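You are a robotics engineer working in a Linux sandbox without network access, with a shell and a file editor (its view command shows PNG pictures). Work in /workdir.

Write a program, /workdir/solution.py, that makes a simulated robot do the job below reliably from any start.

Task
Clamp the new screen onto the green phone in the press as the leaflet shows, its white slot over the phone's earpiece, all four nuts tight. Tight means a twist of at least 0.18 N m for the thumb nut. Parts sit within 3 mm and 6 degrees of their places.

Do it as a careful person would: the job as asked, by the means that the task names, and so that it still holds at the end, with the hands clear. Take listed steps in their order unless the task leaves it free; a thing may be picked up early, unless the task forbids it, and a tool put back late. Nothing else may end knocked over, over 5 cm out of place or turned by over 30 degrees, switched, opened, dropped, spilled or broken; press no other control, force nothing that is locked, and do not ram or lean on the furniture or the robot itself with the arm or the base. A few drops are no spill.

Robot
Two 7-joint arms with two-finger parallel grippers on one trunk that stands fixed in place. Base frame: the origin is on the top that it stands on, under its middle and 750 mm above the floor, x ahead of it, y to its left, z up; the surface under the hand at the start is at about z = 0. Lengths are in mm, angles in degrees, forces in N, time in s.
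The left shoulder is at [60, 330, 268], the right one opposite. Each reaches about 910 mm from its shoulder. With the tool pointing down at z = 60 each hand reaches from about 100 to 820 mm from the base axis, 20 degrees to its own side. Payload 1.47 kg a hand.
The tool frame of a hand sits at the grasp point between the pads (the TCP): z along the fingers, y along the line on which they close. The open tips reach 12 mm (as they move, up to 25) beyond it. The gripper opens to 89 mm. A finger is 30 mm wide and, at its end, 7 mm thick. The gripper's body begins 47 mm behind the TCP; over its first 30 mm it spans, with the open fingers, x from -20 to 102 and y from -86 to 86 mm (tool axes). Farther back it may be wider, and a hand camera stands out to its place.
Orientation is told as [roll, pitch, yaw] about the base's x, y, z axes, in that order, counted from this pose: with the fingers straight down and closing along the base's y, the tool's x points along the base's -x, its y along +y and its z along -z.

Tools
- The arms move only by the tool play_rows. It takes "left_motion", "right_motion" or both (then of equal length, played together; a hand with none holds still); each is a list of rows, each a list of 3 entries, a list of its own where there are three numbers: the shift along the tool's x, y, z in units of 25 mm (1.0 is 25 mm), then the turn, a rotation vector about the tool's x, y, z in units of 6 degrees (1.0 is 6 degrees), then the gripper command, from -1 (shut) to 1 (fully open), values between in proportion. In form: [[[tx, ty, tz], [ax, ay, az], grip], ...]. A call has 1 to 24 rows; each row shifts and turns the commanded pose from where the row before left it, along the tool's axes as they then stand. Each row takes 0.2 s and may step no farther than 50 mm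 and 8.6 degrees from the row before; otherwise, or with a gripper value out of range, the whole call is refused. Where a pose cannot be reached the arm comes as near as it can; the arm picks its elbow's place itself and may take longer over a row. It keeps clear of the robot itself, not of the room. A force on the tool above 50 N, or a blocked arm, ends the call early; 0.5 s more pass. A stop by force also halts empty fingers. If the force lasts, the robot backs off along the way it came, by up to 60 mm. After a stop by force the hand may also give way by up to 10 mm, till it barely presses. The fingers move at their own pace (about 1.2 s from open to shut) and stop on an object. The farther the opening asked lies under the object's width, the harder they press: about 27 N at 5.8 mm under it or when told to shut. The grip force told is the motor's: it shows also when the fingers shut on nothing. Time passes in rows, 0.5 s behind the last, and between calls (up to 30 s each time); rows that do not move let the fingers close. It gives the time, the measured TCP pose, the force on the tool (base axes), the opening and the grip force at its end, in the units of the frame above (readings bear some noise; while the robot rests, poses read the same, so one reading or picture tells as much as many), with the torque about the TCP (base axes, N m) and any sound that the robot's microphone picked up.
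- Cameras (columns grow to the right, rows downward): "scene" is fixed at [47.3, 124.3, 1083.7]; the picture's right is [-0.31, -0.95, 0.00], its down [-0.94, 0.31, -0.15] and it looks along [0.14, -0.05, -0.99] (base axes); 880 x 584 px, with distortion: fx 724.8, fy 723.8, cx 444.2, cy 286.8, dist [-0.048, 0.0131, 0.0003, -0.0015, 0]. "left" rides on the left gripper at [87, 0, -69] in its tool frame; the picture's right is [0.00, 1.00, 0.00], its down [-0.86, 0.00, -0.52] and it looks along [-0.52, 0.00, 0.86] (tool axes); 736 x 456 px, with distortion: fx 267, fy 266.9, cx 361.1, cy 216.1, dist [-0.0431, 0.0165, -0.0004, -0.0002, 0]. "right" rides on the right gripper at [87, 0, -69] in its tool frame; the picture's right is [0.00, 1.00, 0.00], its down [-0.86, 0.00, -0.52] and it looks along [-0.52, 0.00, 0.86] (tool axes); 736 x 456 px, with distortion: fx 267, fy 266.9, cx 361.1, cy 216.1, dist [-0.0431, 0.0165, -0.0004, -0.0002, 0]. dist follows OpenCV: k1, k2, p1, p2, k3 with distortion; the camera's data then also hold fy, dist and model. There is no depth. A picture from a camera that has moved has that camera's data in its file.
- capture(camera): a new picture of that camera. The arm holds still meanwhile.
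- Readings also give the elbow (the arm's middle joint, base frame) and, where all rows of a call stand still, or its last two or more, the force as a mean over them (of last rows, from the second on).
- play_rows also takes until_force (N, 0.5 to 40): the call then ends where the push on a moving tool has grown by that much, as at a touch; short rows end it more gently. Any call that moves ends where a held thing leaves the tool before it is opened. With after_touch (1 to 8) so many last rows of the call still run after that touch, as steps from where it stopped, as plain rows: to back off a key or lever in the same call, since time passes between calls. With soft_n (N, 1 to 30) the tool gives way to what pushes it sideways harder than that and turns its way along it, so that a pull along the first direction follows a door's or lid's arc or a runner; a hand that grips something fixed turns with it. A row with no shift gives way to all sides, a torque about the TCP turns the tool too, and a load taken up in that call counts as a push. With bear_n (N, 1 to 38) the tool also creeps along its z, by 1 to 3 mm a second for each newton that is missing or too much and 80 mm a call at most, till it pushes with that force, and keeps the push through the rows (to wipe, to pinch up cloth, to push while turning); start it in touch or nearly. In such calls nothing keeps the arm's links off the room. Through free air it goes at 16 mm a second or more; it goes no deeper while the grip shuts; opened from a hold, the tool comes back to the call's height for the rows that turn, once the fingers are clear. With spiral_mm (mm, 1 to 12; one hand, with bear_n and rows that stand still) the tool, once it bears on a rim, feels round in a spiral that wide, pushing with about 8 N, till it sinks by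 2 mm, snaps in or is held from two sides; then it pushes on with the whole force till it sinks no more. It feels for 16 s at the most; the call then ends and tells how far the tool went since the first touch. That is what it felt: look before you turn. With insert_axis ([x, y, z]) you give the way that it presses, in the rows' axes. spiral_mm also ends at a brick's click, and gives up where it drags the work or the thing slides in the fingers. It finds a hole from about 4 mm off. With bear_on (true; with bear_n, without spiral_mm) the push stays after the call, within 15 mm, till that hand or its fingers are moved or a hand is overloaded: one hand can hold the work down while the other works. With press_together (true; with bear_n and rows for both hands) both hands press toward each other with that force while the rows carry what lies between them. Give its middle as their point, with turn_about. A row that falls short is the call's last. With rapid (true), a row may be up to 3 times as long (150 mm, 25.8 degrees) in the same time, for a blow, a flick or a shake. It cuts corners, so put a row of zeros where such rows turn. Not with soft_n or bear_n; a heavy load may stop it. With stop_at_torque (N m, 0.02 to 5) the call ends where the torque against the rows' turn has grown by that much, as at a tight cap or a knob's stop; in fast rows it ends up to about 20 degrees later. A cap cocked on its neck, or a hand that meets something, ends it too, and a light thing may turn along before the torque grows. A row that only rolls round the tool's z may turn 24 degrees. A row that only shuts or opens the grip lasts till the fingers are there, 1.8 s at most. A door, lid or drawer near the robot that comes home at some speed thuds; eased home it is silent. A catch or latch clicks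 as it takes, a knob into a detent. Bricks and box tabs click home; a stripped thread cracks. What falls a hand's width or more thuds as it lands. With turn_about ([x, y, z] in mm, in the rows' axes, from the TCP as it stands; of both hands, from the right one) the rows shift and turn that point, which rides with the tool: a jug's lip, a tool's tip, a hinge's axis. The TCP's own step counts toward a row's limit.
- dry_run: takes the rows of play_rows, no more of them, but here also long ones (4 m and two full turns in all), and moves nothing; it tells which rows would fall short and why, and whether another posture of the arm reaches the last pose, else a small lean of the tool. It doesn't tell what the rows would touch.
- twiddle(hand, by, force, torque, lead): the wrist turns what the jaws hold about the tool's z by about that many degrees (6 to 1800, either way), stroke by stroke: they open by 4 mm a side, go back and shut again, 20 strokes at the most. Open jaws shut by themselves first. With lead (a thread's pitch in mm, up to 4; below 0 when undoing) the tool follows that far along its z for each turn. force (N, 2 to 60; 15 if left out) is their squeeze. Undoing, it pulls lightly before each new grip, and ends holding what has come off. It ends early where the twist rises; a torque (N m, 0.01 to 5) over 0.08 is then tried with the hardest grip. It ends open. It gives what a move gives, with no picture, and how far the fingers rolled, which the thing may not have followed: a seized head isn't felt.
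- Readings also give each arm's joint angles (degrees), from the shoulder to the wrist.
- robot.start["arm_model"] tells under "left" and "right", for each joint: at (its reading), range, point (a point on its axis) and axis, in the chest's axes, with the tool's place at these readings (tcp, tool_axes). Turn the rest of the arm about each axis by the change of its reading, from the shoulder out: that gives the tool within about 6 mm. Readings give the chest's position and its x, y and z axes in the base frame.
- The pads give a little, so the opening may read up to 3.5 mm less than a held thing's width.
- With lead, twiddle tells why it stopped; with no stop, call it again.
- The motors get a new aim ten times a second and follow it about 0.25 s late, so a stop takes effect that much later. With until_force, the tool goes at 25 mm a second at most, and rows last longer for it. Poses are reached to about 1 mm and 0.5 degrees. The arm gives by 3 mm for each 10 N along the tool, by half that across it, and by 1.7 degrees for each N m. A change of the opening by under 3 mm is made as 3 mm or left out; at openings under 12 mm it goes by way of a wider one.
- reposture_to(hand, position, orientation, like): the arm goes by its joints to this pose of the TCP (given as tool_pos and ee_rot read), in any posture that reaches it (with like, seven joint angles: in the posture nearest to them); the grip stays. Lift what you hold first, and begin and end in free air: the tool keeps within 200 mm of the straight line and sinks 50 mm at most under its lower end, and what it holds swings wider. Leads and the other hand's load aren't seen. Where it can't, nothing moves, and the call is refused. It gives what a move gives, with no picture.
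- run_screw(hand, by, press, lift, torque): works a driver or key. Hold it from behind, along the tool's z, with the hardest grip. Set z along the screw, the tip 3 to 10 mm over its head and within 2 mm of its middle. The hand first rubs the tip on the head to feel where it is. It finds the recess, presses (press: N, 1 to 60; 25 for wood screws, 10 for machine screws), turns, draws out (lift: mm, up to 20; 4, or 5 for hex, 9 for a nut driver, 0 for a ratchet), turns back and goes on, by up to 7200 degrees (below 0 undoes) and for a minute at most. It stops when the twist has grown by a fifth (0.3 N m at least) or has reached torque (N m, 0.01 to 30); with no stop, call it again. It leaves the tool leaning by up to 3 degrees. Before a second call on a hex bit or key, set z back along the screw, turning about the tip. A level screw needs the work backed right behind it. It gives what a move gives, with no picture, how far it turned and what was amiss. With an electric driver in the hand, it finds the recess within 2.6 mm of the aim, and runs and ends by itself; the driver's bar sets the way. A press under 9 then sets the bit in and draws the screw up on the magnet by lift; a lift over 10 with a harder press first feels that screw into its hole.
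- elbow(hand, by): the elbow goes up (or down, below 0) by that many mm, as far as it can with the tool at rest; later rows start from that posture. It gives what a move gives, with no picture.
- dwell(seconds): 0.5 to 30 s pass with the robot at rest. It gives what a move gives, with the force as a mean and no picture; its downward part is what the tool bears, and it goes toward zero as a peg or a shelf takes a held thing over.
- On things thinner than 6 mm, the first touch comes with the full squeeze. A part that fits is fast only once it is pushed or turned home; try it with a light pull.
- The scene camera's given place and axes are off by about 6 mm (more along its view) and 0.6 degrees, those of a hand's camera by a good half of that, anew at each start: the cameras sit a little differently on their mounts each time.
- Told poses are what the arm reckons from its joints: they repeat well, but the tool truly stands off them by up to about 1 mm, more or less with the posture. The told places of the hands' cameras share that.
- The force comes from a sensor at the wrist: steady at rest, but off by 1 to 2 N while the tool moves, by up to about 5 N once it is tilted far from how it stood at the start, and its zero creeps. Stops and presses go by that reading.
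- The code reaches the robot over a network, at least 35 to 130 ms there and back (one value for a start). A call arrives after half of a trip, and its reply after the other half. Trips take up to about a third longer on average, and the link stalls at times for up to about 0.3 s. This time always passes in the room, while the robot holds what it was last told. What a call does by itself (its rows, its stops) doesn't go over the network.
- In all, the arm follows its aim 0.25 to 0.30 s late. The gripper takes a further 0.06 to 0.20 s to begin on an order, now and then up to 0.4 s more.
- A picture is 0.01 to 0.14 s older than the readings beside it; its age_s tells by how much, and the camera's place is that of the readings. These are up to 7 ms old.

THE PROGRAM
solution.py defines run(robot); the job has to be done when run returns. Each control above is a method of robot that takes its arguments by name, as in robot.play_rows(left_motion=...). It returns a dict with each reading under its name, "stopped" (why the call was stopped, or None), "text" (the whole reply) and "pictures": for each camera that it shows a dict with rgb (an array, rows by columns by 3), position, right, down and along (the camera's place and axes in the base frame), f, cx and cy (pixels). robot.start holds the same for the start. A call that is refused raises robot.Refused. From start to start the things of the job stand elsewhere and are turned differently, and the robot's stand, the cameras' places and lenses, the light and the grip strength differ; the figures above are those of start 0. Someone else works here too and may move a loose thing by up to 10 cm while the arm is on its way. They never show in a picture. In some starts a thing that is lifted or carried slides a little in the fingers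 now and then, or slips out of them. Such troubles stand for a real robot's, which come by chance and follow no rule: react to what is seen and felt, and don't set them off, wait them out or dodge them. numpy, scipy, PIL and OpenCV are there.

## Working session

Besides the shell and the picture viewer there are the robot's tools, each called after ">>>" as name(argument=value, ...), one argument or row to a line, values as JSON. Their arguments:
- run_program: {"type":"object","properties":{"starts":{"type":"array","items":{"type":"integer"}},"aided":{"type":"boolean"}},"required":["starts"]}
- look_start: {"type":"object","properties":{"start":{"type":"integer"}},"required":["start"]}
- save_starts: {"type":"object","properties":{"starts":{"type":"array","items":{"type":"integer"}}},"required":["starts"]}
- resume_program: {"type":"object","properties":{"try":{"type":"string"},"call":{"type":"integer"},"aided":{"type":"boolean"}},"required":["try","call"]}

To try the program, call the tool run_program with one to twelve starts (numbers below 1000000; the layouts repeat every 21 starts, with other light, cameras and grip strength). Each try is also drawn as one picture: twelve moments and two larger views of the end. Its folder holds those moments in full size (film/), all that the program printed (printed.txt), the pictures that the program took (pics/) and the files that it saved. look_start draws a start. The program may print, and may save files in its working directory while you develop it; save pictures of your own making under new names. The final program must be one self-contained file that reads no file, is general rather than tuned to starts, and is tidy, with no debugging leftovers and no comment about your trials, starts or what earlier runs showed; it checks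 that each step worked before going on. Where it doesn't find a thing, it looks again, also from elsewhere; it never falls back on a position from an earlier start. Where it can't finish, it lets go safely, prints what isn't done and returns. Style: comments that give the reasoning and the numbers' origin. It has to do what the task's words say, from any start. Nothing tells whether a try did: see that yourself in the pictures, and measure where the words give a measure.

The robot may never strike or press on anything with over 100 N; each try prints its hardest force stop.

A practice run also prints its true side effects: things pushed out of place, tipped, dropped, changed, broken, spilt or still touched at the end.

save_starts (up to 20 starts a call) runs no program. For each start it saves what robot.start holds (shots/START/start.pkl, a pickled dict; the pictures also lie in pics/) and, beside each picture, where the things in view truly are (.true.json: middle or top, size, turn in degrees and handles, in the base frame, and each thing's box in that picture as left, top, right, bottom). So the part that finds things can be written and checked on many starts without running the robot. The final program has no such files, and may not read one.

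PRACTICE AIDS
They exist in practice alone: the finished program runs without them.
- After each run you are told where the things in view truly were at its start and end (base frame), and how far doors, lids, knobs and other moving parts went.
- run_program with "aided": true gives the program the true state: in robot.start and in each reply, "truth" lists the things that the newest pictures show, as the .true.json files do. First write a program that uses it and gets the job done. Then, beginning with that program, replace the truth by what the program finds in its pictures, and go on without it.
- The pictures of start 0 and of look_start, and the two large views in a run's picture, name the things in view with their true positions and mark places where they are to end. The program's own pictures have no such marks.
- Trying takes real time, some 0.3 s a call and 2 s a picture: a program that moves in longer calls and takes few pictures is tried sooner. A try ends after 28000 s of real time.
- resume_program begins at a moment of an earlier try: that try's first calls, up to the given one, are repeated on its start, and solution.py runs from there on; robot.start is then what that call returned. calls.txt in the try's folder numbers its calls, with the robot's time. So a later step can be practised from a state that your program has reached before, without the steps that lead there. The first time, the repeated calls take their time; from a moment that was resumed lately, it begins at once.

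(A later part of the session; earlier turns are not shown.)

```bash
cd /workdir; cat src/a_geometry.py src/b_shapes.py src/c_vision.py
```

```text
"""Builds up the phone press as its leaflet shows: corner stops, pad, phone, screen, plate, bars, washers
and nuts, and then tightens the nuts crosswise.

The hands' cameras survey the table and are calibrated on the parts themselves. Each part is measured
again from close by, carried by whichever arm reaches both it and its seat (or else by way of the table),
set in by feel, and checked in a picture. A part that was moved or has slipped is searched for, and
turned back on its feet if need be.
"""
import collections
import contextlib
import functools
import itertools

import cv2
import numpy as np
from scipy import ndimage
from scipy.spatial import ConvexHull
from scipy.spatial.transform import Rotation


# --------------------------------------------------------------------------------------
# Poses: 4 x 4 matrices, in mm; angles are in degrees throughout.
# --------------------------------------------------------------------------------------

def frame(position=(0, 0, 0), axes=None):
    pose = np.eye(4)
    pose[:3, 3] = position
    if axes is not None:
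        pose[:3, :3] = axes
    return pose


def shift(x=0.0, y=0.0, z=0.0):
    return frame((x, y, z))


def twist(motion):
    """A pose from six numbers: a shift and a rotation vector."""
    return frame(motion[:3], cv2.Rodrigues(np.radians(np.array(motion[3:], float)))[0])


def untwist(pose):
    return np.r_[pose[:3, 3], Rotation.from_matrix(pose[:3, :3]).as_rotvec(degrees=True)]


def turn(x=0.0, y=0.0, z=0.0):
    return twist((0, 0, 0, x, y, z))


def upright(x, y, yaw=0.0, z=0.0):
    return twist((x, y, z, 0, 0, yaw))


def inverse(pose):
    return np.linalg.inv(pose)


def nudged(pose, motion):
    """The pose shifted along the base's axes, and turned about them where it stands."""
    step = twist(motion)
    return frame(place_of(pose) + place_of(step), step[:3, :3] @ pose[:3, :3])


def tilt_up(way):
    """The least turn that makes a direction point straight up."""
    axis = np.cross(way, (0, 0, 1))
    angle = np.degrees(np.arctan2(norm(axis), way[2]))
    return turn(*angle * unit(axis)) if norm(axis) > 1e-6 else turn(x=angle)


def apply(pose, points):
    return np.asarray(points, float) @ pose[:3, :3].T + pose[:3, 3]


def place_of(pose):
    return pose[:3, 3]


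def yaw_of(pose):
    return np.degrees(np.arctan2(pose[1, 0], pose[0, 0]))


def lean_of(pose):
    """How far a pose's z axis is from the vertical, up or down."""
    return np.degrees(np.arccos(min(1.0, abs(pose[2, 2]))))


def wrap(angle, period=360.0):
    return (angle + period / 2) % period - period / 2


def norm(vectors):
    return np.linalg.norm(vectors, axis=-1)


def unit(vectors):
    return vectors / np.maximum(norm(vectors), 1e-9)[..., None]


def apart(a, b):
    """The distance and the angle between two poses."""
    step = untwist(inverse(a) @ b)
    return norm(step[:3]), norm(step[3:])


def blend(a, b, share):
    return a @ twist(share * untwist(inverse(a) @ b))


def raised(pose, by):
    return shift(z=by) @ pose


def at_least(pose, z):
    return raised(pose, max(z - pose[2, 3], 0))


def backed(tool, by):
    """A tool's pose drawn back along its fingers."""
    return tool @ shift(z=-by)


def ramp(value, zero, one):
    """A soft threshold: 0 at `zero` and beyond, 1 at `one` and beyond."""
    return np.clip((value - zero) / (one - zero), 0, 1)


# The tool with its fingers straight down, from which the robot counts its orientation.
DOWN = turn(y=180)


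def tool_pose(position, roll_pitch_yaw):
    return frame(position, Rotation.from_euler('xyz', roll_pitch_yaw, degrees=True).as_matrix()) @ DOWN


def roll_pitch_yaw(pose):
    return Rotation.from_matrix((pose @ DOWN)[:3, :3]).as_euler('xyz', degrees=True)


# --------------------------------------------------------------------------------------
# Shapes. All sizes were measured in close pictures of the kit and of the hand.
# --------------------------------------------------------------------------------------

def oblong(length, width, radius=0.0, at=(0, 0)):
    """The outline of a rectangle with rounded corners, anticlockwise."""
    points = []
    for k, (sx, sy) in enumerate(((1, 1), (-1, 1), (-1, -1), (1, -1))):
        for angle in np.radians(90 * k + np.linspace(0, 90, 4 if radius else 1)):
            points.append((sx * (length / 2 - radius) + radius * np.cos(angle),
                           sy * (width / 2 - radius) + radius * np.sin(angle)))
    return np.array(points) + at


def disc(diameter, at=(0, 0), sides=24):
    """A polygon whose sides, where edges are sampled, touch the circle."""
    angles = np.arange(sides) * 2 * np.pi / sides
    return diameter / 2 / np.cos(np.pi / sides) * np.c_[np.cos(angles), np.sin(angles)] + at


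def at_height(outline, z):
    return np.c_[outline, np.full(len(outline), float(z))]


def prism(outline, low, high):
    return np.r_[at_height(outline, low), at_height(outline, high)]


class Shape:
    """Convex solids, which hide and obstruct, and samples of the edges that pictures show.

    An edge sample is a point, the edge's direction, the normals of the two faces that meet
    there, and 1 if the edge is sharp or 0 if it shows only as an outline.
    """

    def __init__(self, spacing=4.0):
        self.spacing = spacing
        self.corners, self.planes = [], []
        self.edges = np.zeros((0, 13))

    def solid(self, corners):
        self.corners.append(corners)
        self.planes.append(np.unique(ConvexHull(corners).equations.round(6), axis=0))
        return self

    def edge(self, a, b, normal1, normal2, sharp=1):
        # Long edges are sampled more thinly, so that short ones keep their say in a fit.
        count = int(np.clip(round(norm(b - a) / self.spacing), 1, 14))
        points = a + (b - a) * ((np.arange(count) + 0.5) / count)[:, None]
        rest = np.r_[unit(b - a), normal1, normal2, sharp]
        self.edges = np.r_[self.edges, np.c_[points, np.tile(rest, (count, 1))]]

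    def walls(self, *levels):
        """The edges of an upright body that is given as (outline, z) from its foot up."""
        rings = [at_height(outline, z) for outline, z in levels]
        count = len(rings[0])
        sides = [unit(np.cross(np.roll(a, -1, 0) - a, b - a)) for a, b in zip(rings, rings[1:])]
        faces = [np.tile((0, 0, -1), (count, 1))] + sides + [np.tile((0, 0, 1), (count, 1))]
        for k, ring in enumerate(rings):
            for i in range(count):
                j = (i + 1) % count
                if faces[k][i] @ faces[k + 1][i] < 0.99:
                    self.edge(ring[i], ring[j], faces[k][i], faces[k + 1][i])
                if k and ring[0, 2] - rings[k - 1][0, 2] > 3:
                    self.edge(rings[k - 1][j], ring[j], faces[k][i], faces[k][j],
                              faces[k][i] @ faces[k][j] < 0.5)
        return self

    def body(self, *levels):
        return self.solid(np.concatenate([at_height(*level) for level in levels])).walls(*levels)

    def block(self, outline, low, high):
        return self.body((outline, low), (outline, high))

    def mark(self, outline, z, facing=1):
        """The rim of a hole or of a patch on a face that looks up (or down)."""
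        rim = at_height(outline, z)
        for a, b in zip(rim, np.roll(rim, -1, 0)):
            self.edge(a, b, (0, 0, facing), (0, 0, facing))
        return self

    def hides(self, eye, points):
        """Which of the points lie in or behind a solid, seen from `eye` (all in own axes)."""
        hidden = np.zeros(len(points), bool)
        for planes in self.planes:
            # Shrunk by 0.3 mm, so that a solid doesn't hide the edges on its own faces.
            start = planes[:, :3] @ eye + planes[:, 3] + 0.3
            rate = (points - eye) @ planes[:, :3].T
            rate[abs(rate) < 1e-9] = 1e-9
            enter = np.where(rate < 0, -start / rate, 0).max(1)
            leave = np.where(rate > 0, -start / rate, 1).min(1)
            hidden |= np.maximum(enter, 0) < np.minimum(leave, 1)
        return hidden

    def depth(self, points):
        """How far the deepest of the points lies inside a solid (in own axes)."""
        return max(-(points @ planes[:, :3].T + planes[:, 3]).max(1).min() for planes in self.planes)


BASE_TOP, PEG_TOP, STUD_TOP = 14.0, 27.0, 64.0
CORNERS = ((1, 1), (-1, 1), (-1, -1), (1, -1))
PEGS = np.array(CORNERS) * (75.5, 40.5)
STUDS = np.array(CORNERS) * (40.0, 48.0)


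def press_shape():
    shape = Shape().block(oblong(190, 130, 6), 0, BASE_TOP)
    for peg, stud in zip(PEGS, STUDS):
        shape.body((oblong(8, 8, at=peg), BASE_TOP), (oblong(8, 8, at=peg), PEG_TOP - 2),
                   (oblong(6, 6, at=peg), PEG_TOP))
        shape.body((disc(7.5, stud, 12), BASE_TOP), (disc(7.5, stud, 12), STUD_TOP - 2),
                   (disc(6, stud, 12), STUD_TOP))
    return shape


def stop_shape():
    """A square socket at the origin; its arms reach along -x and -y and are chamfered inside."""
    def outline(inner):
        return np.array([(8, 8), (-8, 8), (-8, 1), (-24, 1), (-24, inner), (inner, inner),
                         (inner, -24), (1, -24), (1, -8), (8, -8)], float)
    shape = Shape(2.5).walls((outline(-8), 0), (outline(-8), 16.6), (outline(-5.6), 19))
    for block in (oblong(16, 16), oblong(25, 9, at=(-11.5, -3.5)), oblong(9, 25, at=(-3.5, -11.5))):
        shape.solid(np.r_[prism(block, 0, 16.6), at_height(np.where(block == -8, -5.6, block), 19)])
    return shape.mark(oblong(8.4, 8.4), 19).mark(oblong(8.4, 8.4), 0, -1)


def holed(shape, diameter, height, places=((0, 0),)):
    for at in places:
        shape.mark(disc(diameter, at, 16), height).mark(disc(diameter, at, 16), 0, -1)
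    return shape


PANEL, BATTERY = oblong(104, 54, at=(-7.7, 0)), oblong(24, 14, at=(-31.7, 0))
EARPIECE, SLOT = oblong(5, 18, at=(57.7, 0)), oblong(3.2, 18, at=(57.8, 0))
SHAPES = {
    'press': press_shape(),
    'stop': stop_shape(),
    'pad': Shape().block(oblong(132, 62, 6), 0, 6),
    'phone': Shape().block(oblong(134, 64, 7), 0, 8).mark(PANEL, 6.5).mark(BATTERY, 6.5).mark(EARPIECE, 6.5),
    'screen': Shape().block(oblong(131, 61, 6), 0, 2).mark(SLOT, 2),
    'plate': Shape().block(oblong(132, 62, 6.5), 0, 10),
    'bar': holed(Shape().block(oblong(124, 24), 0, 12), 10, 12, ((48, 0), (-48, 0))),
    'washer': holed(Shape().block(disc(20), 0, 4), 9, 4),
    'nut': holed(Shape().block(disc(16), 0, 6).block(disc(28), 6, 16), 8.8, 16),
}

HEIGHT = {kind: max(corners[:, 2].max() for corners in shape.corners) for kind, shape in SHAPES.items()}


def lowest_point(kind, pose):
    return apply(pose, np.concatenate(SHAPES[kind].corners))[:, 2].min()


def lying(kind, up):
    """A part's pose on the table with that direction of its own pointing up, its middle over the origin."""
    corners = apply(tilt_up(up), np.concatenate(SHAPES[kind].corners))
    return shift(*-corners.mean(0)[:2], -corners[:, 2].min()) @ tilt_up(up)


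OPEN = 89.0


def tip_reach(opening):
    """How far the tips stand beyond the TCP: the fingers swing on links of 55 mm."""
    return np.sqrt(55 ** 2 - ((opening - 17.9) / 2) ** 2) - 29.6


def finger_sections(opening):
    """A finger's sections from its tip up, as (half width, inner y, outer y, z) at both ends."""
    y, z = opening / 2, tip_reach(opening)
    return (((15, y, y + 7.5, z), (15, y, y + 7.5, z - 7)),
            ((15, y, y + 14, z - 7), (15, y, y + 17, z - 42)),
            ((19, y, y + 17, z - 42), (19, y, y + 36, z - 62)),
            ((19, y, y + 36, z - 62), (19, min(y, 20), y + 42, -77)))


@functools.lru_cache(maxsize=None)
def hand_shape(opening, margin=1.5):
    """What of the hand its own camera sees, grown by a margin, in the tool frame."""
    shape = Shape().solid(prism(oblong(66 + 2 * margin, 120), -140, margin - 47))
    for side in (1, -1):
        for section in finger_sections(opening):
            shape.solid(np.array([(sx * (half + margin), side * y, z + grow * margin)
                                  for (half, inner, outer, z), grow in zip(section, (1, -1))
                                  for sx in (1, -1) for y in (inner - margin, outer + margin)]))
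    return shape


# --------------------------------------------------------------------------------------
# Pictures, and fitting shapes to their edges.
# --------------------------------------------------------------------------------------

# A hand's camera in the tool frame, as the robot's readings give it.
CAMERA = frame((87, 0, -70), np.array([(0, 1, 0), (-0.8560, 0, -0.5170), (-0.5170, 0, 0.8560)]).T)


class Mount:
    """What is learnt of a hand's camera: how it sits, how the arm stands off, how it sees the wood."""

    def __init__(self):
        self.camera, self.arm = np.eye(4), np.eye(4)
        self.known = False
        self.wood = None


class View:
    """A picture of a hand's camera."""

    def __init__(self, picture, mount, opening):
        self.rgb = picture['rgb']
        axes = np.array([picture['right'], picture['down'], picture['along']]).T
        self.told = frame(picture['position'], Rotation.from_matrix(axes).as_matrix())
        self.mount, self.opening = mount, opening
        self.focal = np.array([picture['f'], picture.get('fy', picture['f'])])
        self.centre = np.array([picture['cx'], picture['cy']])
        self.distortion = picture.get('dist', (0, 0, 0, 0, 0))
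        # Blur mixes light, not pixel values: only in linear light does an edge stay in its place.
        self.light = cv2.GaussianBlur((self.rgb.astype(np.float32) / 255) ** 2.2, (0, 0), 0.6)
        self.cache = {}

    @property
    def pose(self):
        return self.mount.arm @ self.told @ self.mount.camera

    @property
    def tool(self):
        return self.mount.arm @ self.told @ inverse(CAMERA)

    @property
    def hand(self):
        """The hand as a thing that hides others; widely, while the camera's place on it is unsure."""
        return hand_shape(round(self.opening), 1.5 if self.mount.known else 6.0), self.tool

    def pixels(self, points, camera=None):
        """Where points of the base frame show; those behind the camera fall far outside."""
        camera = self.pose if camera is None else camera
        seen = (points - camera[:3, 3]) @ camera[:3, :3]
        depth = np.maximum(seen[..., 2], 1e-3)
        x, y = seen[..., 0] / depth, seen[..., 1] / depth
        k1, k2, p1, p2, k3 = self.distortion
        r = np.minimum(x * x + y * y, 4.0)
        radial = 1 + r * (k1 + r * (k2 + r * k3))
        bent = np.stack([x * radial + 2 * p1 * x * y + p2 * (r + 2 * x * x),
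                         y * radial + p1 * (r + 2 * y * y) + 2 * p2 * x * y], -1)
        return np.clip(self.centre + self.focal * bent, -1e4, 1e4)

    def within(self, pixels, margin=4):
        size = np.array(self.rgb.shape[1::-1])
        return ((pixels > margin) & (pixels < size - 1 - margin)).all(-1)

    def cover(self, things):
        """A picture that is 1 where the things, each a (shape, pose), stand."""
        mask = np.zeros(self.rgb.shape[:2], np.uint8)
        camera = self.pose
        for shape, pose in things:
            for corners in shape.corners:
                # Filled with points, as the lens bends long edges and parts may lie behind it.
                pairs = corners[:, None] + (corners - corners[:, None]) * np.linspace(0, 0.5, 5)[:, None, None, None]
                points = apply(pose, (pairs if len(corners) <= 8 else corners).reshape(-1, 3))
                points = points[(points - place_of(camera)) @ camera[:3, 2] > 10]
                if len(points):
                    fill(mask, self.pixels(points, camera))
        return mask

    @property
    def open_view(self):
        """1 where the picture isn't taken up by the hand."""
        if self.cache.get('known') != self.mount.known:
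            self.cache.update(known=self.mount.known, open=1 - self.cover([self.hand]).astype(np.float32))
        return self.cache['open']

    @property
    def tints(self):
        """Red over green, blue over green and brightness, as logarithms: shade changes only the last."""
        red, green, blue = cv2.split(np.log(self.light + 0.004))
        return np.dstack([red - green, blue - green, (red + green + blue) / 3])

    def colour(self, name):
        """How much each pixel looks like that stuff, from 0 to 1."""
        if name not in self.cache:
            self.cache.update(colours(*cv2.split(self.tints - self.mount.wood)))
        return self.cache[name] / np.float32(255)

    def seek_colour(self, kind, press):
        """Makes the colour 'sought' that of a kind, the stricter one where the view shows the press."""
        plain = self.colour(COLOUR[kind])
        own = self.colour(kind) if kind in self.cache else plain
        self.cache['sought'] = as_bytes(np.where(self.cover(press) > 0, own, np.maximum(own, plain)))


def colours(red, blue, bright):
    """Sorts tints that are taken relative to the table's wood, which undoes a camera's colour cast.

    As (red, blue) the stuffs lie at: yellow plastic and brass (0, -1.4), the pad (1.5, 0), the bars (-2, 1.9), the
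    press (-0.85, 0.8), the phone's shell (-1.25, 0.3), and all that is white, grey or black (-0.45, 0.6). The
    thresholds run about midway between them. Brass that glares drifts to (-0.55, 0), and the wood's
    grain runs out to (0.18, -0.32).
    """
    grain = np.clip((0.18 * red - 0.32 * blue) / 0.135, -0.3, 1)
    wood = ramp(np.hypot(red - 0.18 * grain, blue + 0.32 * grain), 0.32, 0.18)
    # Light and dark are judged against the wood nearby, since the lighting is uneven.
    bright = bright - cv2.blur(wood * bright, (101, 101)) / (cv2.blur(wood, (101, 101)) + 0.05)
    grey = ramp(np.hypot(red + 0.55, blue - 0.7), 0.6, 0.4)
    teal = grey * ramp(red, -0.55, -0.7) * ramp(bright, -2.0, -1.4)
    orange = ramp(red, 0.35, 0.55) * ramp(red, 1.3, 1.1) * ramp(blue, 0.0, -0.2)
    neutral, dark = grey * ramp(red, -0.8, -0.62), ramp(bright, -1.0, -1.6)
    found = {
        'wood': wood,
        'yellow': ramp(-blue - 1.2 * np.clip(red, -0.55, 0), 0.42, 0.75) * ramp(red, 0.9, 0.6),
        'red': ramp(red, 0.8, 1.15) * ramp(blue, -0.6, -0.35),
        'blue': ramp(blue, 1.1, 1.45),
        'teal': teal,
        'orange': orange,
        'dark': grey * dark,
        'light': grey * ramp(bright, -1.5, -0.9),
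        'white': grey * ramp(red, -0.7, -0.55) * ramp(bright, -0.5, 0.2),
        'grey': np.maximum(grey, orange),
        # On the press, the grey parts have to be told from its base and from each other. Glass may glare.
        'phone': np.maximum.reduce([neutral, orange, ramp(np.hypot(red + 1.25, blue - 0.3), 0.4, 0.25)]),
        'screen': neutral * (1 + dark) / 2,
        'plate': neutral * (1 - dark),
    }
    return {name: as_bytes(share) for name, share in found.items()}


def as_bytes(share):
    """A share from 0 to 1 in steps of 1/255; the many maps of a survey would otherwise take some 200 MB."""
    return (255 * share + 0.5).astype(np.uint8)


def fill(mask, pixels):
    cv2.fillConvexPoly(mask, cv2.convexHull((16 * pixels).round().astype(np.int32)), 1, shift=4)


def sample(image, pixels, outside=0.0, smooth=cv2.INTER_LINEAR):
    """The image's values at an array of pixel places of two dimensions."""
    return cv2.remap(image, pixels.astype(np.float32), None, smooth,
                     borderMode=cv2.BORDER_CONSTANT, borderValue=(outside,) * 4)


def hidden_by(things, eye, points):
    hidden = np.zeros(len(points), bool)
    for shape, pose in things:
        back = inverse(pose)
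        hidden |= shape.hides(apply(back, eye), apply(back, points))
    return hidden


class Sight:
    """The edges of one shape that one view shows, and where the picture has them. With `behind`,
    only those that this thing would hide if it were there."""

    def __init__(self, view, shape, pose, others=(), behind=None):
        self.view = view
        eye = place_of(view.pose)
        own_eye = apply(inverse(pose), eye)
        edges = shape.edges
        toward = unit(own_eye - edges[:, :3])
        facing1, facing2 = (toward * edges[:, 6:9]).sum(1), (toward * edges[:, 9:12]).sum(1)
        shows = ((facing1 > 0) != (facing2 > 0)) | ((edges[:, 12] > 0) & (np.maximum(facing1, facing2) > 0))
        edges = edges[shows]
        points = apply(pose, edges[:, :3])
        clear = ~shape.hides(own_eye, edges[:, :3]) | (edges[:, 6:9] == edges[:, 9:12]).all(1)
        total = clear.sum()
        clear &= view.within(view.pixels(points)) & ~hidden_by([view.hand, *others], eye, points)
        self.share = clear.sum() / max(total, 1)
        if behind:
            clear &= hidden_by([behind], eye, points)
        self.points, self.ways = edges[clear, :3], edges[clear, 3:6]
        self.weight = np.zeros(len(self.points))

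    def seek(self, pose, camera, reach):
        """Finds each sample's edge in the picture, at most `reach` pixels across from it."""
        view = self.view
        pixels = view.pixels(apply(pose, self.points), camera)
        along = unit(view.pixels(apply(pose, self.points + 0.1 * self.ways), camera) - pixels)
        self.across = along[:, ::-1] * (-1, 1)
        steps = np.arange(-reach - 1, reach + 1.01, 0.5)
        lines = pixels[:, None] + self.across[:, None] * steps[:, None]
        profile = sum(sample(view.light, lines + k * along[:, None], smooth=cv2.INTER_CUBIC) for k in (-1, 0, 1)) / 3
        # The step in the light, relative to the light there: about 1 for a plain edge.
        slope = norm(profile[:, 2:] - profile[:, :-2]) * 4 / (abs(profile.mean((1, 2)))[:, None] + 0.006) ** 0.75
        before, here, after, steps = slope[:, :-2], slope[:, 1:-1], slope[:, 2:], steps[2:-2]
        merit = np.where((here >= before) & (here > after), here * np.exp(-(steps / reach) ** 2), 0)
        best = np.arange(len(merit)), merit.argmax(1)
        bend = np.minimum(before[best] - 2 * here[best] + after[best], -1e-6)
        offset = steps[best[1]] + 0.25 * (before[best] - after[best]) / bend
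        strength = np.where(merit[best] > 0, here[best], 0)
        self.weight = np.where(strength > 0.3, np.minimum(strength / 1.5, 1), 0)
        self.found = pixels + self.across * np.clip(offset, -reach, reach)[:, None]

    def misses(self, pose, camera):
        return ((self.view.pixels(apply(pose, self.points), camera) - self.found) * self.across).sum(1)


def adjust(sights, poses, spread, reaches):
    """Finds the numbers x for which the shapes' edges lie best on the pictures' edges.

    poses(x) gives a (shape's pose, camera's pose) for each sight. `spread` is how far each
    number is expected to be from zero; zero holds it. The search narrows through `reaches`.
    """
    spread = np.array(spread, float)
    x, free = np.zeros(len(spread)), np.flatnonzero(spread)
    used = [k for k, sight in enumerate(sights) if len(sight.points)]

    def misses(x):
        pairs = poses(x)
        return np.concatenate([sights[k].misses(*pairs[k]) for k in used])

    for reach in reaches if used else ():
        pairs = poses(x)
        for k in used:
            sights[k].seek(*pairs[k], reach)
        trust = np.concatenate([sights[k].weight for k in used]) ** 2
        miss = misses(x)
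        slopes = np.array([(misses(x + 0.01 * np.eye(len(x))[i]) - miss) / 0.01 for i in free]).T
        step = np.zeros(len(free))
        for _ in range(5):
            # Cauchy weights shed the samples that found another edge. A sample counts as good to a
            # pixel only, because neighbouring samples share their errors.
            weight = trust / (1 + ((miss + slopes @ step) / (reach / 4)) ** 2)
            prior = spread[free] ** -2.0
            step = -np.linalg.solve(slopes.T @ (slopes * weight[:, None]) + np.diag(prior),
                                    slopes.T @ (weight * miss) + prior * x[free])
        x[free] += step
    return x


def hits(sights, pose):
    """For each sample of the edges in view, whether the picture has it within a pixel of its place."""
    found = []
    for sight in sights:
        if len(sight.points):
            sight.seek(pose, None, 2.0)
            found.extend((sight.weight > 0) & (abs(sight.misses(pose, None)) < 0.9))
    return found


def agreement(sights, pose):
    return np.mean(hits(sights, pose) or 0.0)
```

```bash
cd /workdir; cat src/d_finding.py
```

```text
# --------------------------------------------------------------------------------------
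# Finding parts: colour gives places, silhouettes give the rough pose, edges the fine one.
# --------------------------------------------------------------------------------------

COLOUR = {'press': 'teal', 'stop': 'yellow', 'pad': 'red', 'phone': 'grey', 'screen': 'grey',
          'plate': 'grey', 'bar': 'blue', 'washer': 'white', 'nut': 'yellow'}
# The screen lies on a stand and the washers on a rail, unless they have fallen; all else lies on the table.
LEVELS = {'screen': (12.0, 0.0), 'washer': (10.0, 0.0)}
# The part of the table that the arms reach, as (x from, x to, y from, y to).
TABLE = (-40.0, 740.0, -680.0, 780.0)
# The search for edges narrows through so many pixels; in a close view a mm is two or three of them.
FAR, CLOSE = (3, 2, 1.5, 1.5), (6, 4, 3, 2, 1.5, 1.5)


def grid(box, step, z=0.0):
    x, y = np.meshgrid(np.arange(box[0], box[1], step), np.arange(box[2], box[3], step), indexing='ij')
    return np.dstack([x, y, np.full(x.shape, z)])


def learn_wood(mount, views):
    """Most of the table in front of the robot is bare, so the median tint there is the wood's."""
    points = grid((0, 470, -450, 550), 10)
    tints = []
    for view in views:
        pixels = view.pixels(points)
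        tints.append(sample(view.tints, pixels)[sample(view.open_view, pixels) > 0.99])
    mount.wood = np.median(np.concatenate(tints), 0).astype(np.float32)


def top_view(views, names, box, step, z, masks=()):
    """The colours at the height z as seen from above. Near and steep views count most; glare, the
    arms and all that is far off that height show elsewhere in each view and are outvoted."""
    points = grid(box, step, z)
    total, sums = 1e-12, dict.fromkeys(names, 0.0)
    for view in views:
        pixels, ray = view.pixels(points), place_of(view.pose) - points
        weight = sample(view.open_view * (1 - view.cover(masks)), pixels) * (ray[..., 2] / norm(ray)) ** 2 / norm(ray) ** 2
        total = total + weight
        for name in names:
            sums[name] = sums[name] + weight * sample(view.colour(name), pixels)
    return {name: (sums[name] / total).astype(np.float32) for name in names}


def spots(image, wood, box, step, size, rim=6.0):
    """The best places, as (merit, x, y, yaw), for a patch of that size with wood round it.

    The size is a length and a width, or a diameter.
    """
    half = int((np.hypot(*np.resize(size, 2)) / 2 + rim) / step) + 2
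    x, y = np.mgrid[-half:half + 1, -half:half + 1] * step
    yaws = range(0, 180, 5) if len(size) == 2 else (0,)
    merits = []
    for yaw in np.radians(yaws):
        along, across = x * np.cos(yaw) + y * np.sin(yaw), y * np.cos(yaw) - x * np.sin(yaw)
        out = (np.maximum(abs(along) - size[0] / 2, abs(across) - size[1] / 2) if len(size) == 2
               else np.hypot(x, y) - size[0] / 2)
        inside, around = out < -1, (out > 1.5) & (out < 1.5 + rim)
        # Other things round it count half as much against it as its own colour does.
        merits.append(cv2.filter2D(image, -1, inside / inside.sum())
                      - cv2.filter2D((image + 1 - wood) / 2, -1, around / around.sum()))
    best, which = np.max(merits, 0), np.argmax(merits, 0)
    peaks = np.argwhere((best == ndimage.maximum_filter(best, int(1.5 * min(size) / step))) & (best > 0.25))
    found = [(best[i, j], box[0] + i * step, box[2] + j * step, yaws[which[i, j]]) for i, j in peaks]
    return sorted(found, reverse=True)


class Silhouette:
    """Tells for many poses of a part how well its outline covers its colour in one view."""

    def __init__(self, view, kind, colour, pose, others=(), room=20.0):
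        self.view, self.camera, self.shape = view, view.pose, SHAPES[kind]
        self.corners = np.concatenate(self.shape.corners)
        self.cuts = np.cumsum([len(corners) for corners in self.shape.corners])[:-1]
        near = apply(pose, self.corners)[:, None] + room * np.r_[np.eye(3), -np.eye(3)]
        pixels = view.pixels(near).reshape(-1, 2)
        self.origin, far = pixels.min(0).clip(-300, 1000), pixels.max(0).clip(-300, 1000)
        # Some 100 pixels across are enough for a rough pose, and keep the search quick.
        self.step = max(0.7, (far - self.origin).max() / 110)
        patch = self.origin + grid((0, far[1] - self.origin[1] + 1, 0, far[0] - self.origin[0] + 1),
                                   self.step)[..., 1::-1]
        shown = view.open_view * (1 - view.cover(others)) if others else view.open_view
        self.shown = sample(shown, patch)
        self.votes = self.shown * (2 * sample(view.colour(colour), patch) - 1)
        self.area = max(self.mask(pose).sum(), 1)

    def mask(self, pose):
        mask = np.zeros(self.votes.shape, np.uint8)
        pixels = (self.view.pixels(apply(pose, self.corners), self.camera) - self.origin) / self.step
        for piece in np.split(pixels, self.cuts):
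            fill(mask, piece)
        return mask

    def merit(self, pose):
        return self.votes[self.mask(pose) > 0].sum() / self.area

    def match(self, pose):
        """The share of the part's colour inside its outline less that just outside: 1 at best."""
        mask = self.mask(pose)
        around = cv2.dilate(mask, np.ones((7, 7), np.uint8)) > cv2.dilate(mask, np.ones((3, 3), np.uint8))
        inside, outside = (self.votes[where].sum() / max(self.shown[where].sum(), 1) for where in (mask > 0, around))
        return (inside - outside) / 2


def climb(merit, pose, steps, halvings=3):
    """Improves a pose by trying the given steps (each a twist, in its own axes) to and fro."""
    best, steps = merit(pose), np.array(steps, float)
    for _ in range(halvings):
        for _ in range(8):
            before = best
            for step in np.r_[steps, -steps]:
                value = merit(pose @ twist(step))
                if value > best:
                    best, pose = value, pose @ twist(step)
            if best == before:
                break
        steps = steps / 2
    return best, pose


def best_views(views, pose, count=4):
    """The views that show a place nearest and most from above."""
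    point = place_of(pose)
    showing = [view for view in views if sample(view.open_view, view.pixels(point)[None, None])[0, 0] > 0.5]
    return sorted(showing, key=lambda view: norm(place_of(view.pose) - point))[:count]


def fit_edges(kind, pose, views, others=(), spread=(3, 3, 0, 0, 0, 4), reaches=FAR):
    """The pose near the given one that the edges ask for, and how well they agree with it."""
    sights = [Sight(view, SHAPES[kind], pose, others) for view in views]
    pose = nudged(pose, adjust(sights, lambda x: [(nudged(pose, x), None)] * len(sights), spread, reaches))
    return pose, agreement(sights, pose)


def fit_facing(kind, pose, views, others=(), spread=(3, 3, 0, 0, 0, 4), reaches=FAR):
    """Like fit_edges, but also tells a pose from its twin, which takes a fitted pose."""
    pose, edges = fit_edges(kind, pose, views, others, spread, reaches)
    return fit_edges(kind, pose @ TWINS[kind], views, others, spread) if heading(kind, pose, views) < 0 else (pose, edges)


def fit_hopping(kind, pose, views, others, spread, hops):
    """Like fit_facing, for a rough pose that a neighbour of the same colour may have drawn aside. The fit would
    then settle on the wrong ones of a part's parallel edges, so it looks farther, and from 5 mm to each side."""
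    best = fit_facing(kind, pose, views, others, spread)
    for _ in range(hops):
        if best[1] < 0.7:
            hopped = [fit_facing(kind, shift(*hop) @ best[0], views, others, spread) for hop in 5 * unit(disc(1, sides=6))]
            best = max(best, fit_facing(kind, best[0], views, others, spread, CLOSE), *hopped, key=lambda fit: fit[1])
    return best


def credit(kind, pose, views, others):
    """How far a fit's agreement is to be believed, from 0 to 1. Not at all if the part would be all but
    hidden, if it would lie inside the table or the press, if its face looks wrong, or if edges show that
    it would hide: the bare phone has the screen's outline."""
    points = apply(pose, SHAPES[kind].edges[:, :3])
    depth = max(-points[:, 2].min(), *(shape.depth(apply(inverse(place), points)) for shape, place in others
                                       if shape is SHAPES['press'] or place[2, 3] > BASE_TOP - 1))
    own = [Sight(view, SHAPES[kind], pose, others) for view in views]
    through = [hit for k, (shape, place) in enumerate(others) if apart(place, pose)[0] < 200 for hit in hits(
        [Sight(view, shape, place, others[:k] + others[k + 1:], (SHAPES[kind], pose)) for view in views], place)]
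    face = face_match(kind, pose, views) if COLOUR[kind] == 'grey' else 1
    # A few hidden edges may happen to run along the part's own.
    showing = sum(through) / (len(through) + 5 + sum(len(sight.points) for sight in own) / 6)
    return (ramp(max((sight.share for sight in own), default=0), 0.2, 0.45) * ramp(depth, 5, 3)
            * ramp(showing, 0.55, 0.3) * ramp(face, 0.1, 0.4))


def fit_lying(kind, pose, views, others=(), any_yaw=False):
    """Fits a part that lies level near `pose`; gives its pose and a grade from 0 to 1."""
    views = best_views(views, pose)
    if not views:
        return pose, 0.0
    outlines = [Silhouette(view, kind, COLOUR[kind], pose, others) for view in views]

    def merit(pose):
        return sum(outline.merit(pose) for outline in outlines)

    middle = shift(-5, -5) if kind == 'stop' else np.eye(4)
    seeds = [pose]
    if any_yaw and kind == 'stop':
        seeds = sorted((pose @ turn(z=yaw) @ inverse(middle) for yaw in range(0, 360, 20)), key=merit)[-4:]
    steps = [(3, 0, 0, 0, 0, 0), (0, 3, 0, 0, 0, 0)]
    if kind not in ('nut', 'washer'):
        steps.append((0, 0, 0, 0, 0, 10 if kind == 'stop' else 3))
    pose = max((climb(merit, seed, steps) for seed in seeds), key=lambda pair: pair[0])[1]
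    # Until the cameras are calibrated, their pictures disagree by more than edges can bridge.
    if views[0].mount.known:
        pose, edges = fit_facing(kind, pose, views, others)
    else:
        pose, edges = pose @ TWINS[kind] if heading(kind, pose, views) < 0 else pose, 1.0
    colour = np.mean([outline.match(pose) for outline in outlines])
    return pose, max(colour, 0) ** 2 * edges


def patch_means(views, image, pose, outline, z):
    """The mean of image(view) over the middle of an oblong on a part, for each view that shows it."""
    spread = np.linspace(0.2, 0.8, 5)
    low, high = outline.min(0), outline.max(0)
    points = apply(pose, at_height(low + (high - low) * list(itertools.product(spread, spread)), z))
    means = []
    for view in views:
        pixels = view.pixels(points)[None]
        shown = sample(view.open_view, pixels) * (unit(place_of(view.pose) - points[12]) @ pose[:3, 2] > 0.2)
        means.append((sample(image(view), pixels) * shown).sum() / shown.sum() if shown.mean() > 0.6 else np.nan)
    return np.array(means)


def face_match(kind, pose, views):
    """How much the upper face looks like that kind's, from 0 to 1."""
    def share(name, outline, pick=np.median):
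        means = patch_means(views, lambda view: view.colour(name), pose, outline, HEIGHT[kind])
        return pick(means[means >= 0]) if (means >= 0).any() else 0.0

    if kind == 'phone':
        return max(share('orange', BATTERY), share('dark', oblong(4, 50, at=(49.5, 0)))) * share('light', PANEL)
    if kind == 'plate':
        return min(share('light', oblong(16, 50, at=(x, 0))) for x in (-56, -32, 0, 32, 56)) ** 2
    # Glass glares in some views, but not in all.
    return share('dark', oblong(100, 50), max)


def strip_mark(kind, pose, views):
    """The phone's earpiece and the screen's slot are pale strips on black at the part's +x end. This is
    by how much such a strip stands out from both of its sides, as a logarithm of the light."""
    middle, *sides = (np.log(0.004 + patch_means(views, lambda view: view.light[..., 1].copy(), pose,
                                                 oblong(1.5, 18, at=(x, 0)), HEIGHT[kind]))
                      for x in (57.8, 52.0, 63.0))
    rise = middle - np.maximum(*sides)
    return max([0.0, *rise[rise == rise]])


def chamfer_mark(kind, pose, views):
    """How well the inner edges of a stop's arms lie in their places, from 0 to 10. The chamfer
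    shifts them by a mm or two, which only close views show."""
    marks = []
    for view in (view for view in views if norm(place_of(view.pose) - place_of(pose)) < 330):
        fitted = fit_edges(kind, pose, [view], (), (1, 1, 0, 0, 0, 1.5))[0]
        sight = Sight(view, SHAPES[kind], fitted)
        if len(sight.points):
            sight.seek(fitted, None, 2.5)
            inner = (sight.points[:, :2] < -5).all(1) & (abs(sight.ways[:, 2]) < 0.5) & (sight.weight > 0)
            marks.extend((np.exp(-(sight.misses(fitted, None) / 0.7) ** 2) * sight.weight)[inner])
    return 10 * sum(marks) / (len(marks) + 5)


# Wrong ways round in which a part has the same outline: end for end, or a stop on its head.
TWINS = {'phone': turn(z=180), 'screen': turn(z=180), 'stop': shift(z=HEIGHT['stop']) @ turn(z=90) @ turn(x=180)}


def heading(kind, pose, views):
    """About 3 if the views show the part in this pose, about -3 if in its twin, and 0 if they don't tell."""
    mark = chamfer_mark if kind == 'stop' else strip_mark
    return mark(kind, pose, views) - mark(kind, pose @ TWINS[kind], views) if kind in TWINS else 0.0


SIZES = {'teal': (190, 130), 'red': (132, 62), 'grey': (132, 62), 'blue': (124, 24), 'yellow': (27,), 'white': (20,)}


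def candidates(kinds, views, box=TABLE, others=(), step=2.0):
    """All places in the box that look like one of these kinds, as (grade, kind, pose), best first."""
    names = {COLOUR[kind] for kind in kinds}
    top = top_view(views, names | {'wood'}, box, step, 9.0)
    found = []
    for name in names:
        for _, x, y, yaw in spots(top[name], top['wood'], box, step, SIZES[name])[:12 if len(SIZES[name]) == 1 else 6]:
            rivals = []
            for kind, level in ((kind, level) for kind in COLOUR if COLOUR[kind] == name for level in LEVELS.get(kind, (0,))):
                pose, grade = fit_lying(kind, upright(x, y, yaw, level), views, others, True)
                if name == 'grey':
                    grade *= face_match(kind, pose, best_views(views, pose))
                rivals.append((grade, kind, pose))
            found.append(max(rivals, key=lambda rival: rival[0]))
    return sorted((entry for entry in found if entry[1] in kinds), key=lambda entry: -entry[0])


def choose(found, wanted, standing=(), least=0.15):
    """The best candidates, as many of each kind as `wanted` says, and none on another or on a standing thing."""
    chosen = []
    for grade, kind, pose in sorted(found, key=lambda entry: entry[1] != 'press'):
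        above = place_of(pose)[None] * (1, 1, 0)
        if (grade > least and sum(kind == taken for taken, _ in chosen) < wanted[kind] and not hidden_by(
                [*standing, *((SHAPES[k], p) for k, p in chosen)], above[0] + (0, 0, 500), above + (0, 0, 0.5)).any()):
            chosen.append((kind, pose))
    return chosen


# The directions, in a part's own axes, that can point up once it has tumbled and come to rest: the faces of
# its hull that have its weight over them. The other parts are too flat to stay on anything but a face,
# unless they lean on the press.
LEANING = ((0, 0.7, 1), (0, 1.7, 1), (0, 6, 1), (0.5, 0, 1), (0, 0.7, -1))
RESTS = {'nut': ((0, 0, 1), (0, 0, -1), (1, 0, 0), (1, 0, 1)), 'bar': ((0, 0, 1), (0, 1, 0)), 'washer': ((0, 0, 1), (0, 1, 0)),
         'stop': ((0, 0, 1), (0, 0, -1), (1, 0, 0), (0, 1, 0), (-1, 0, 0), (0, -1, 0), (1, 1, 0), (-16, 7, 0), (7, -16, 0))}


def fit_fallen(kind, places, views, others, alike):
    """Fits a part that may have fallen, as (grade, pose): it lies at one of the places in any attitude, or
    is propped up near them. `alike` are those of the other things that have its colour."""
    views = best_views(views, places[0])
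    leaning = any(shape is SHAPES['press'] and norm(place_of(pose) - place_of(places[0])) < 150 for shape, pose in others)
    outlines = [Silhouette(view, kind, 'sought', places[0], alike, 70 if leaning and kind in FLAT else 30) for view in views]

    def merit(pose):
        return sum(outline.merit(pose) for outline in outlines)

    rough, steps = [], np.diag((3, 3, 3, 6, 3, 3) if kind in FLAT else (3, 3, 3, 8, 8, 8))
    ups = RESTS.get(kind, ((0, 0, 1),)) + LEANING * (leaning and kind != 'stop')
    for place, rest in itertools.product(places, (lying(kind, up) for up in ups)):
        def merit_at(place, rest=rest):
            return merit(place @ rest)
        seeds = sorted((place @ turn(z=yaw) for yaw in range(0, 360, 20)), key=merit_at)[-4:]
        value, seed = max((climb(merit_at, seed, steps[[0, 1, 5]]) for seed in seeds), key=lambda pair: pair[0])
        rough.append((value, seed @ rest))
    fits, corners = [], np.concatenate(SHAPES[kind].corners)
    for rank, (_, pose) in enumerate(sorted(rough, key=lambda pair: -pair[0])[:6]):
        level, level_edges = fit_hopping(kind, pose, views, others, (3, 3, 0, 0, 0, 4), 2 * (rank == 0))
        free, free_edges = fit_hopping(kind, climb(merit, pose, steps)[1], views, others, (3, 3, 3, 6, 6, 4), 2 * (rank == 0))
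        # With all six numbers free a fit is less sure, so it has to be clearly different and better.
        same = abs(apply(free, corners) - apply(level, corners))[:, 2].max() < 2.5
        fits += [(level_edges, level), (0.9 * free_edges * (not same), free)]
    return max(((edges * credit(kind, pose, views, others), pose) for edges, pose in sorted(fits, key=lambda fit: -fit[0])[:4]),
               key=lambda fit: fit[0])


def calibrate(mounts, views, things, reaches):
    """Fits the cameras' mounts and the places of things, each a (kind, pose), to all views at once.

    The spreads are those of the robot's description: a camera sits some mm and a third of a
    degree off its told place, more along its view, and an arm stands off by up to a millimetre.
    Pictures can't tell an arm's height from its camera's place along the view, so that is taken as told.
    """
    sights = [(k, Sight(view, SHAPES[kind], pose)) for k, (kind, pose) in enumerate(things)
              for view in views if view.within(view.pixels(place_of(pose)))]
    sights = [(k, sight) for k, sight in sights if sight.share > 0.6]
    first = 9 * len(mounts)

    def state(x):
        return ({mount: (mount.arm @ shift(*x[9 * i + 6:9 * i + 9]), mount.camera @ twist(x[9 * i:9 * i + 6]))
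                 for i, mount in enumerate(mounts)},
                [pose @ upright(*x[first + 3 * k:first + 3 * k + 3]) for k, (_, pose) in enumerate(things)])

    def poses(x):
        fitted, places = state(x)
        cameras = {view: fitted[view.mount][0] @ view.told @ fitted[view.mount][1] for view in views}
        return [(places[k], cameras[sight.view]) for k, sight in sights]

    spread = [4, 4, 7, 0.5, 0.5, 0.5, 0.7, 0.7, 0] * len(mounts) + [5, 5, 5] * len(things)
    fitted, places = state(adjust([sight for _, sight in sights], poses, spread, reaches))
    for mount in mounts:
        mount.arm, mount.camera = fitted[mount]
        mount.known = True
    return [(kind, pose) for (kind, _), pose in zip(things, places)]
```

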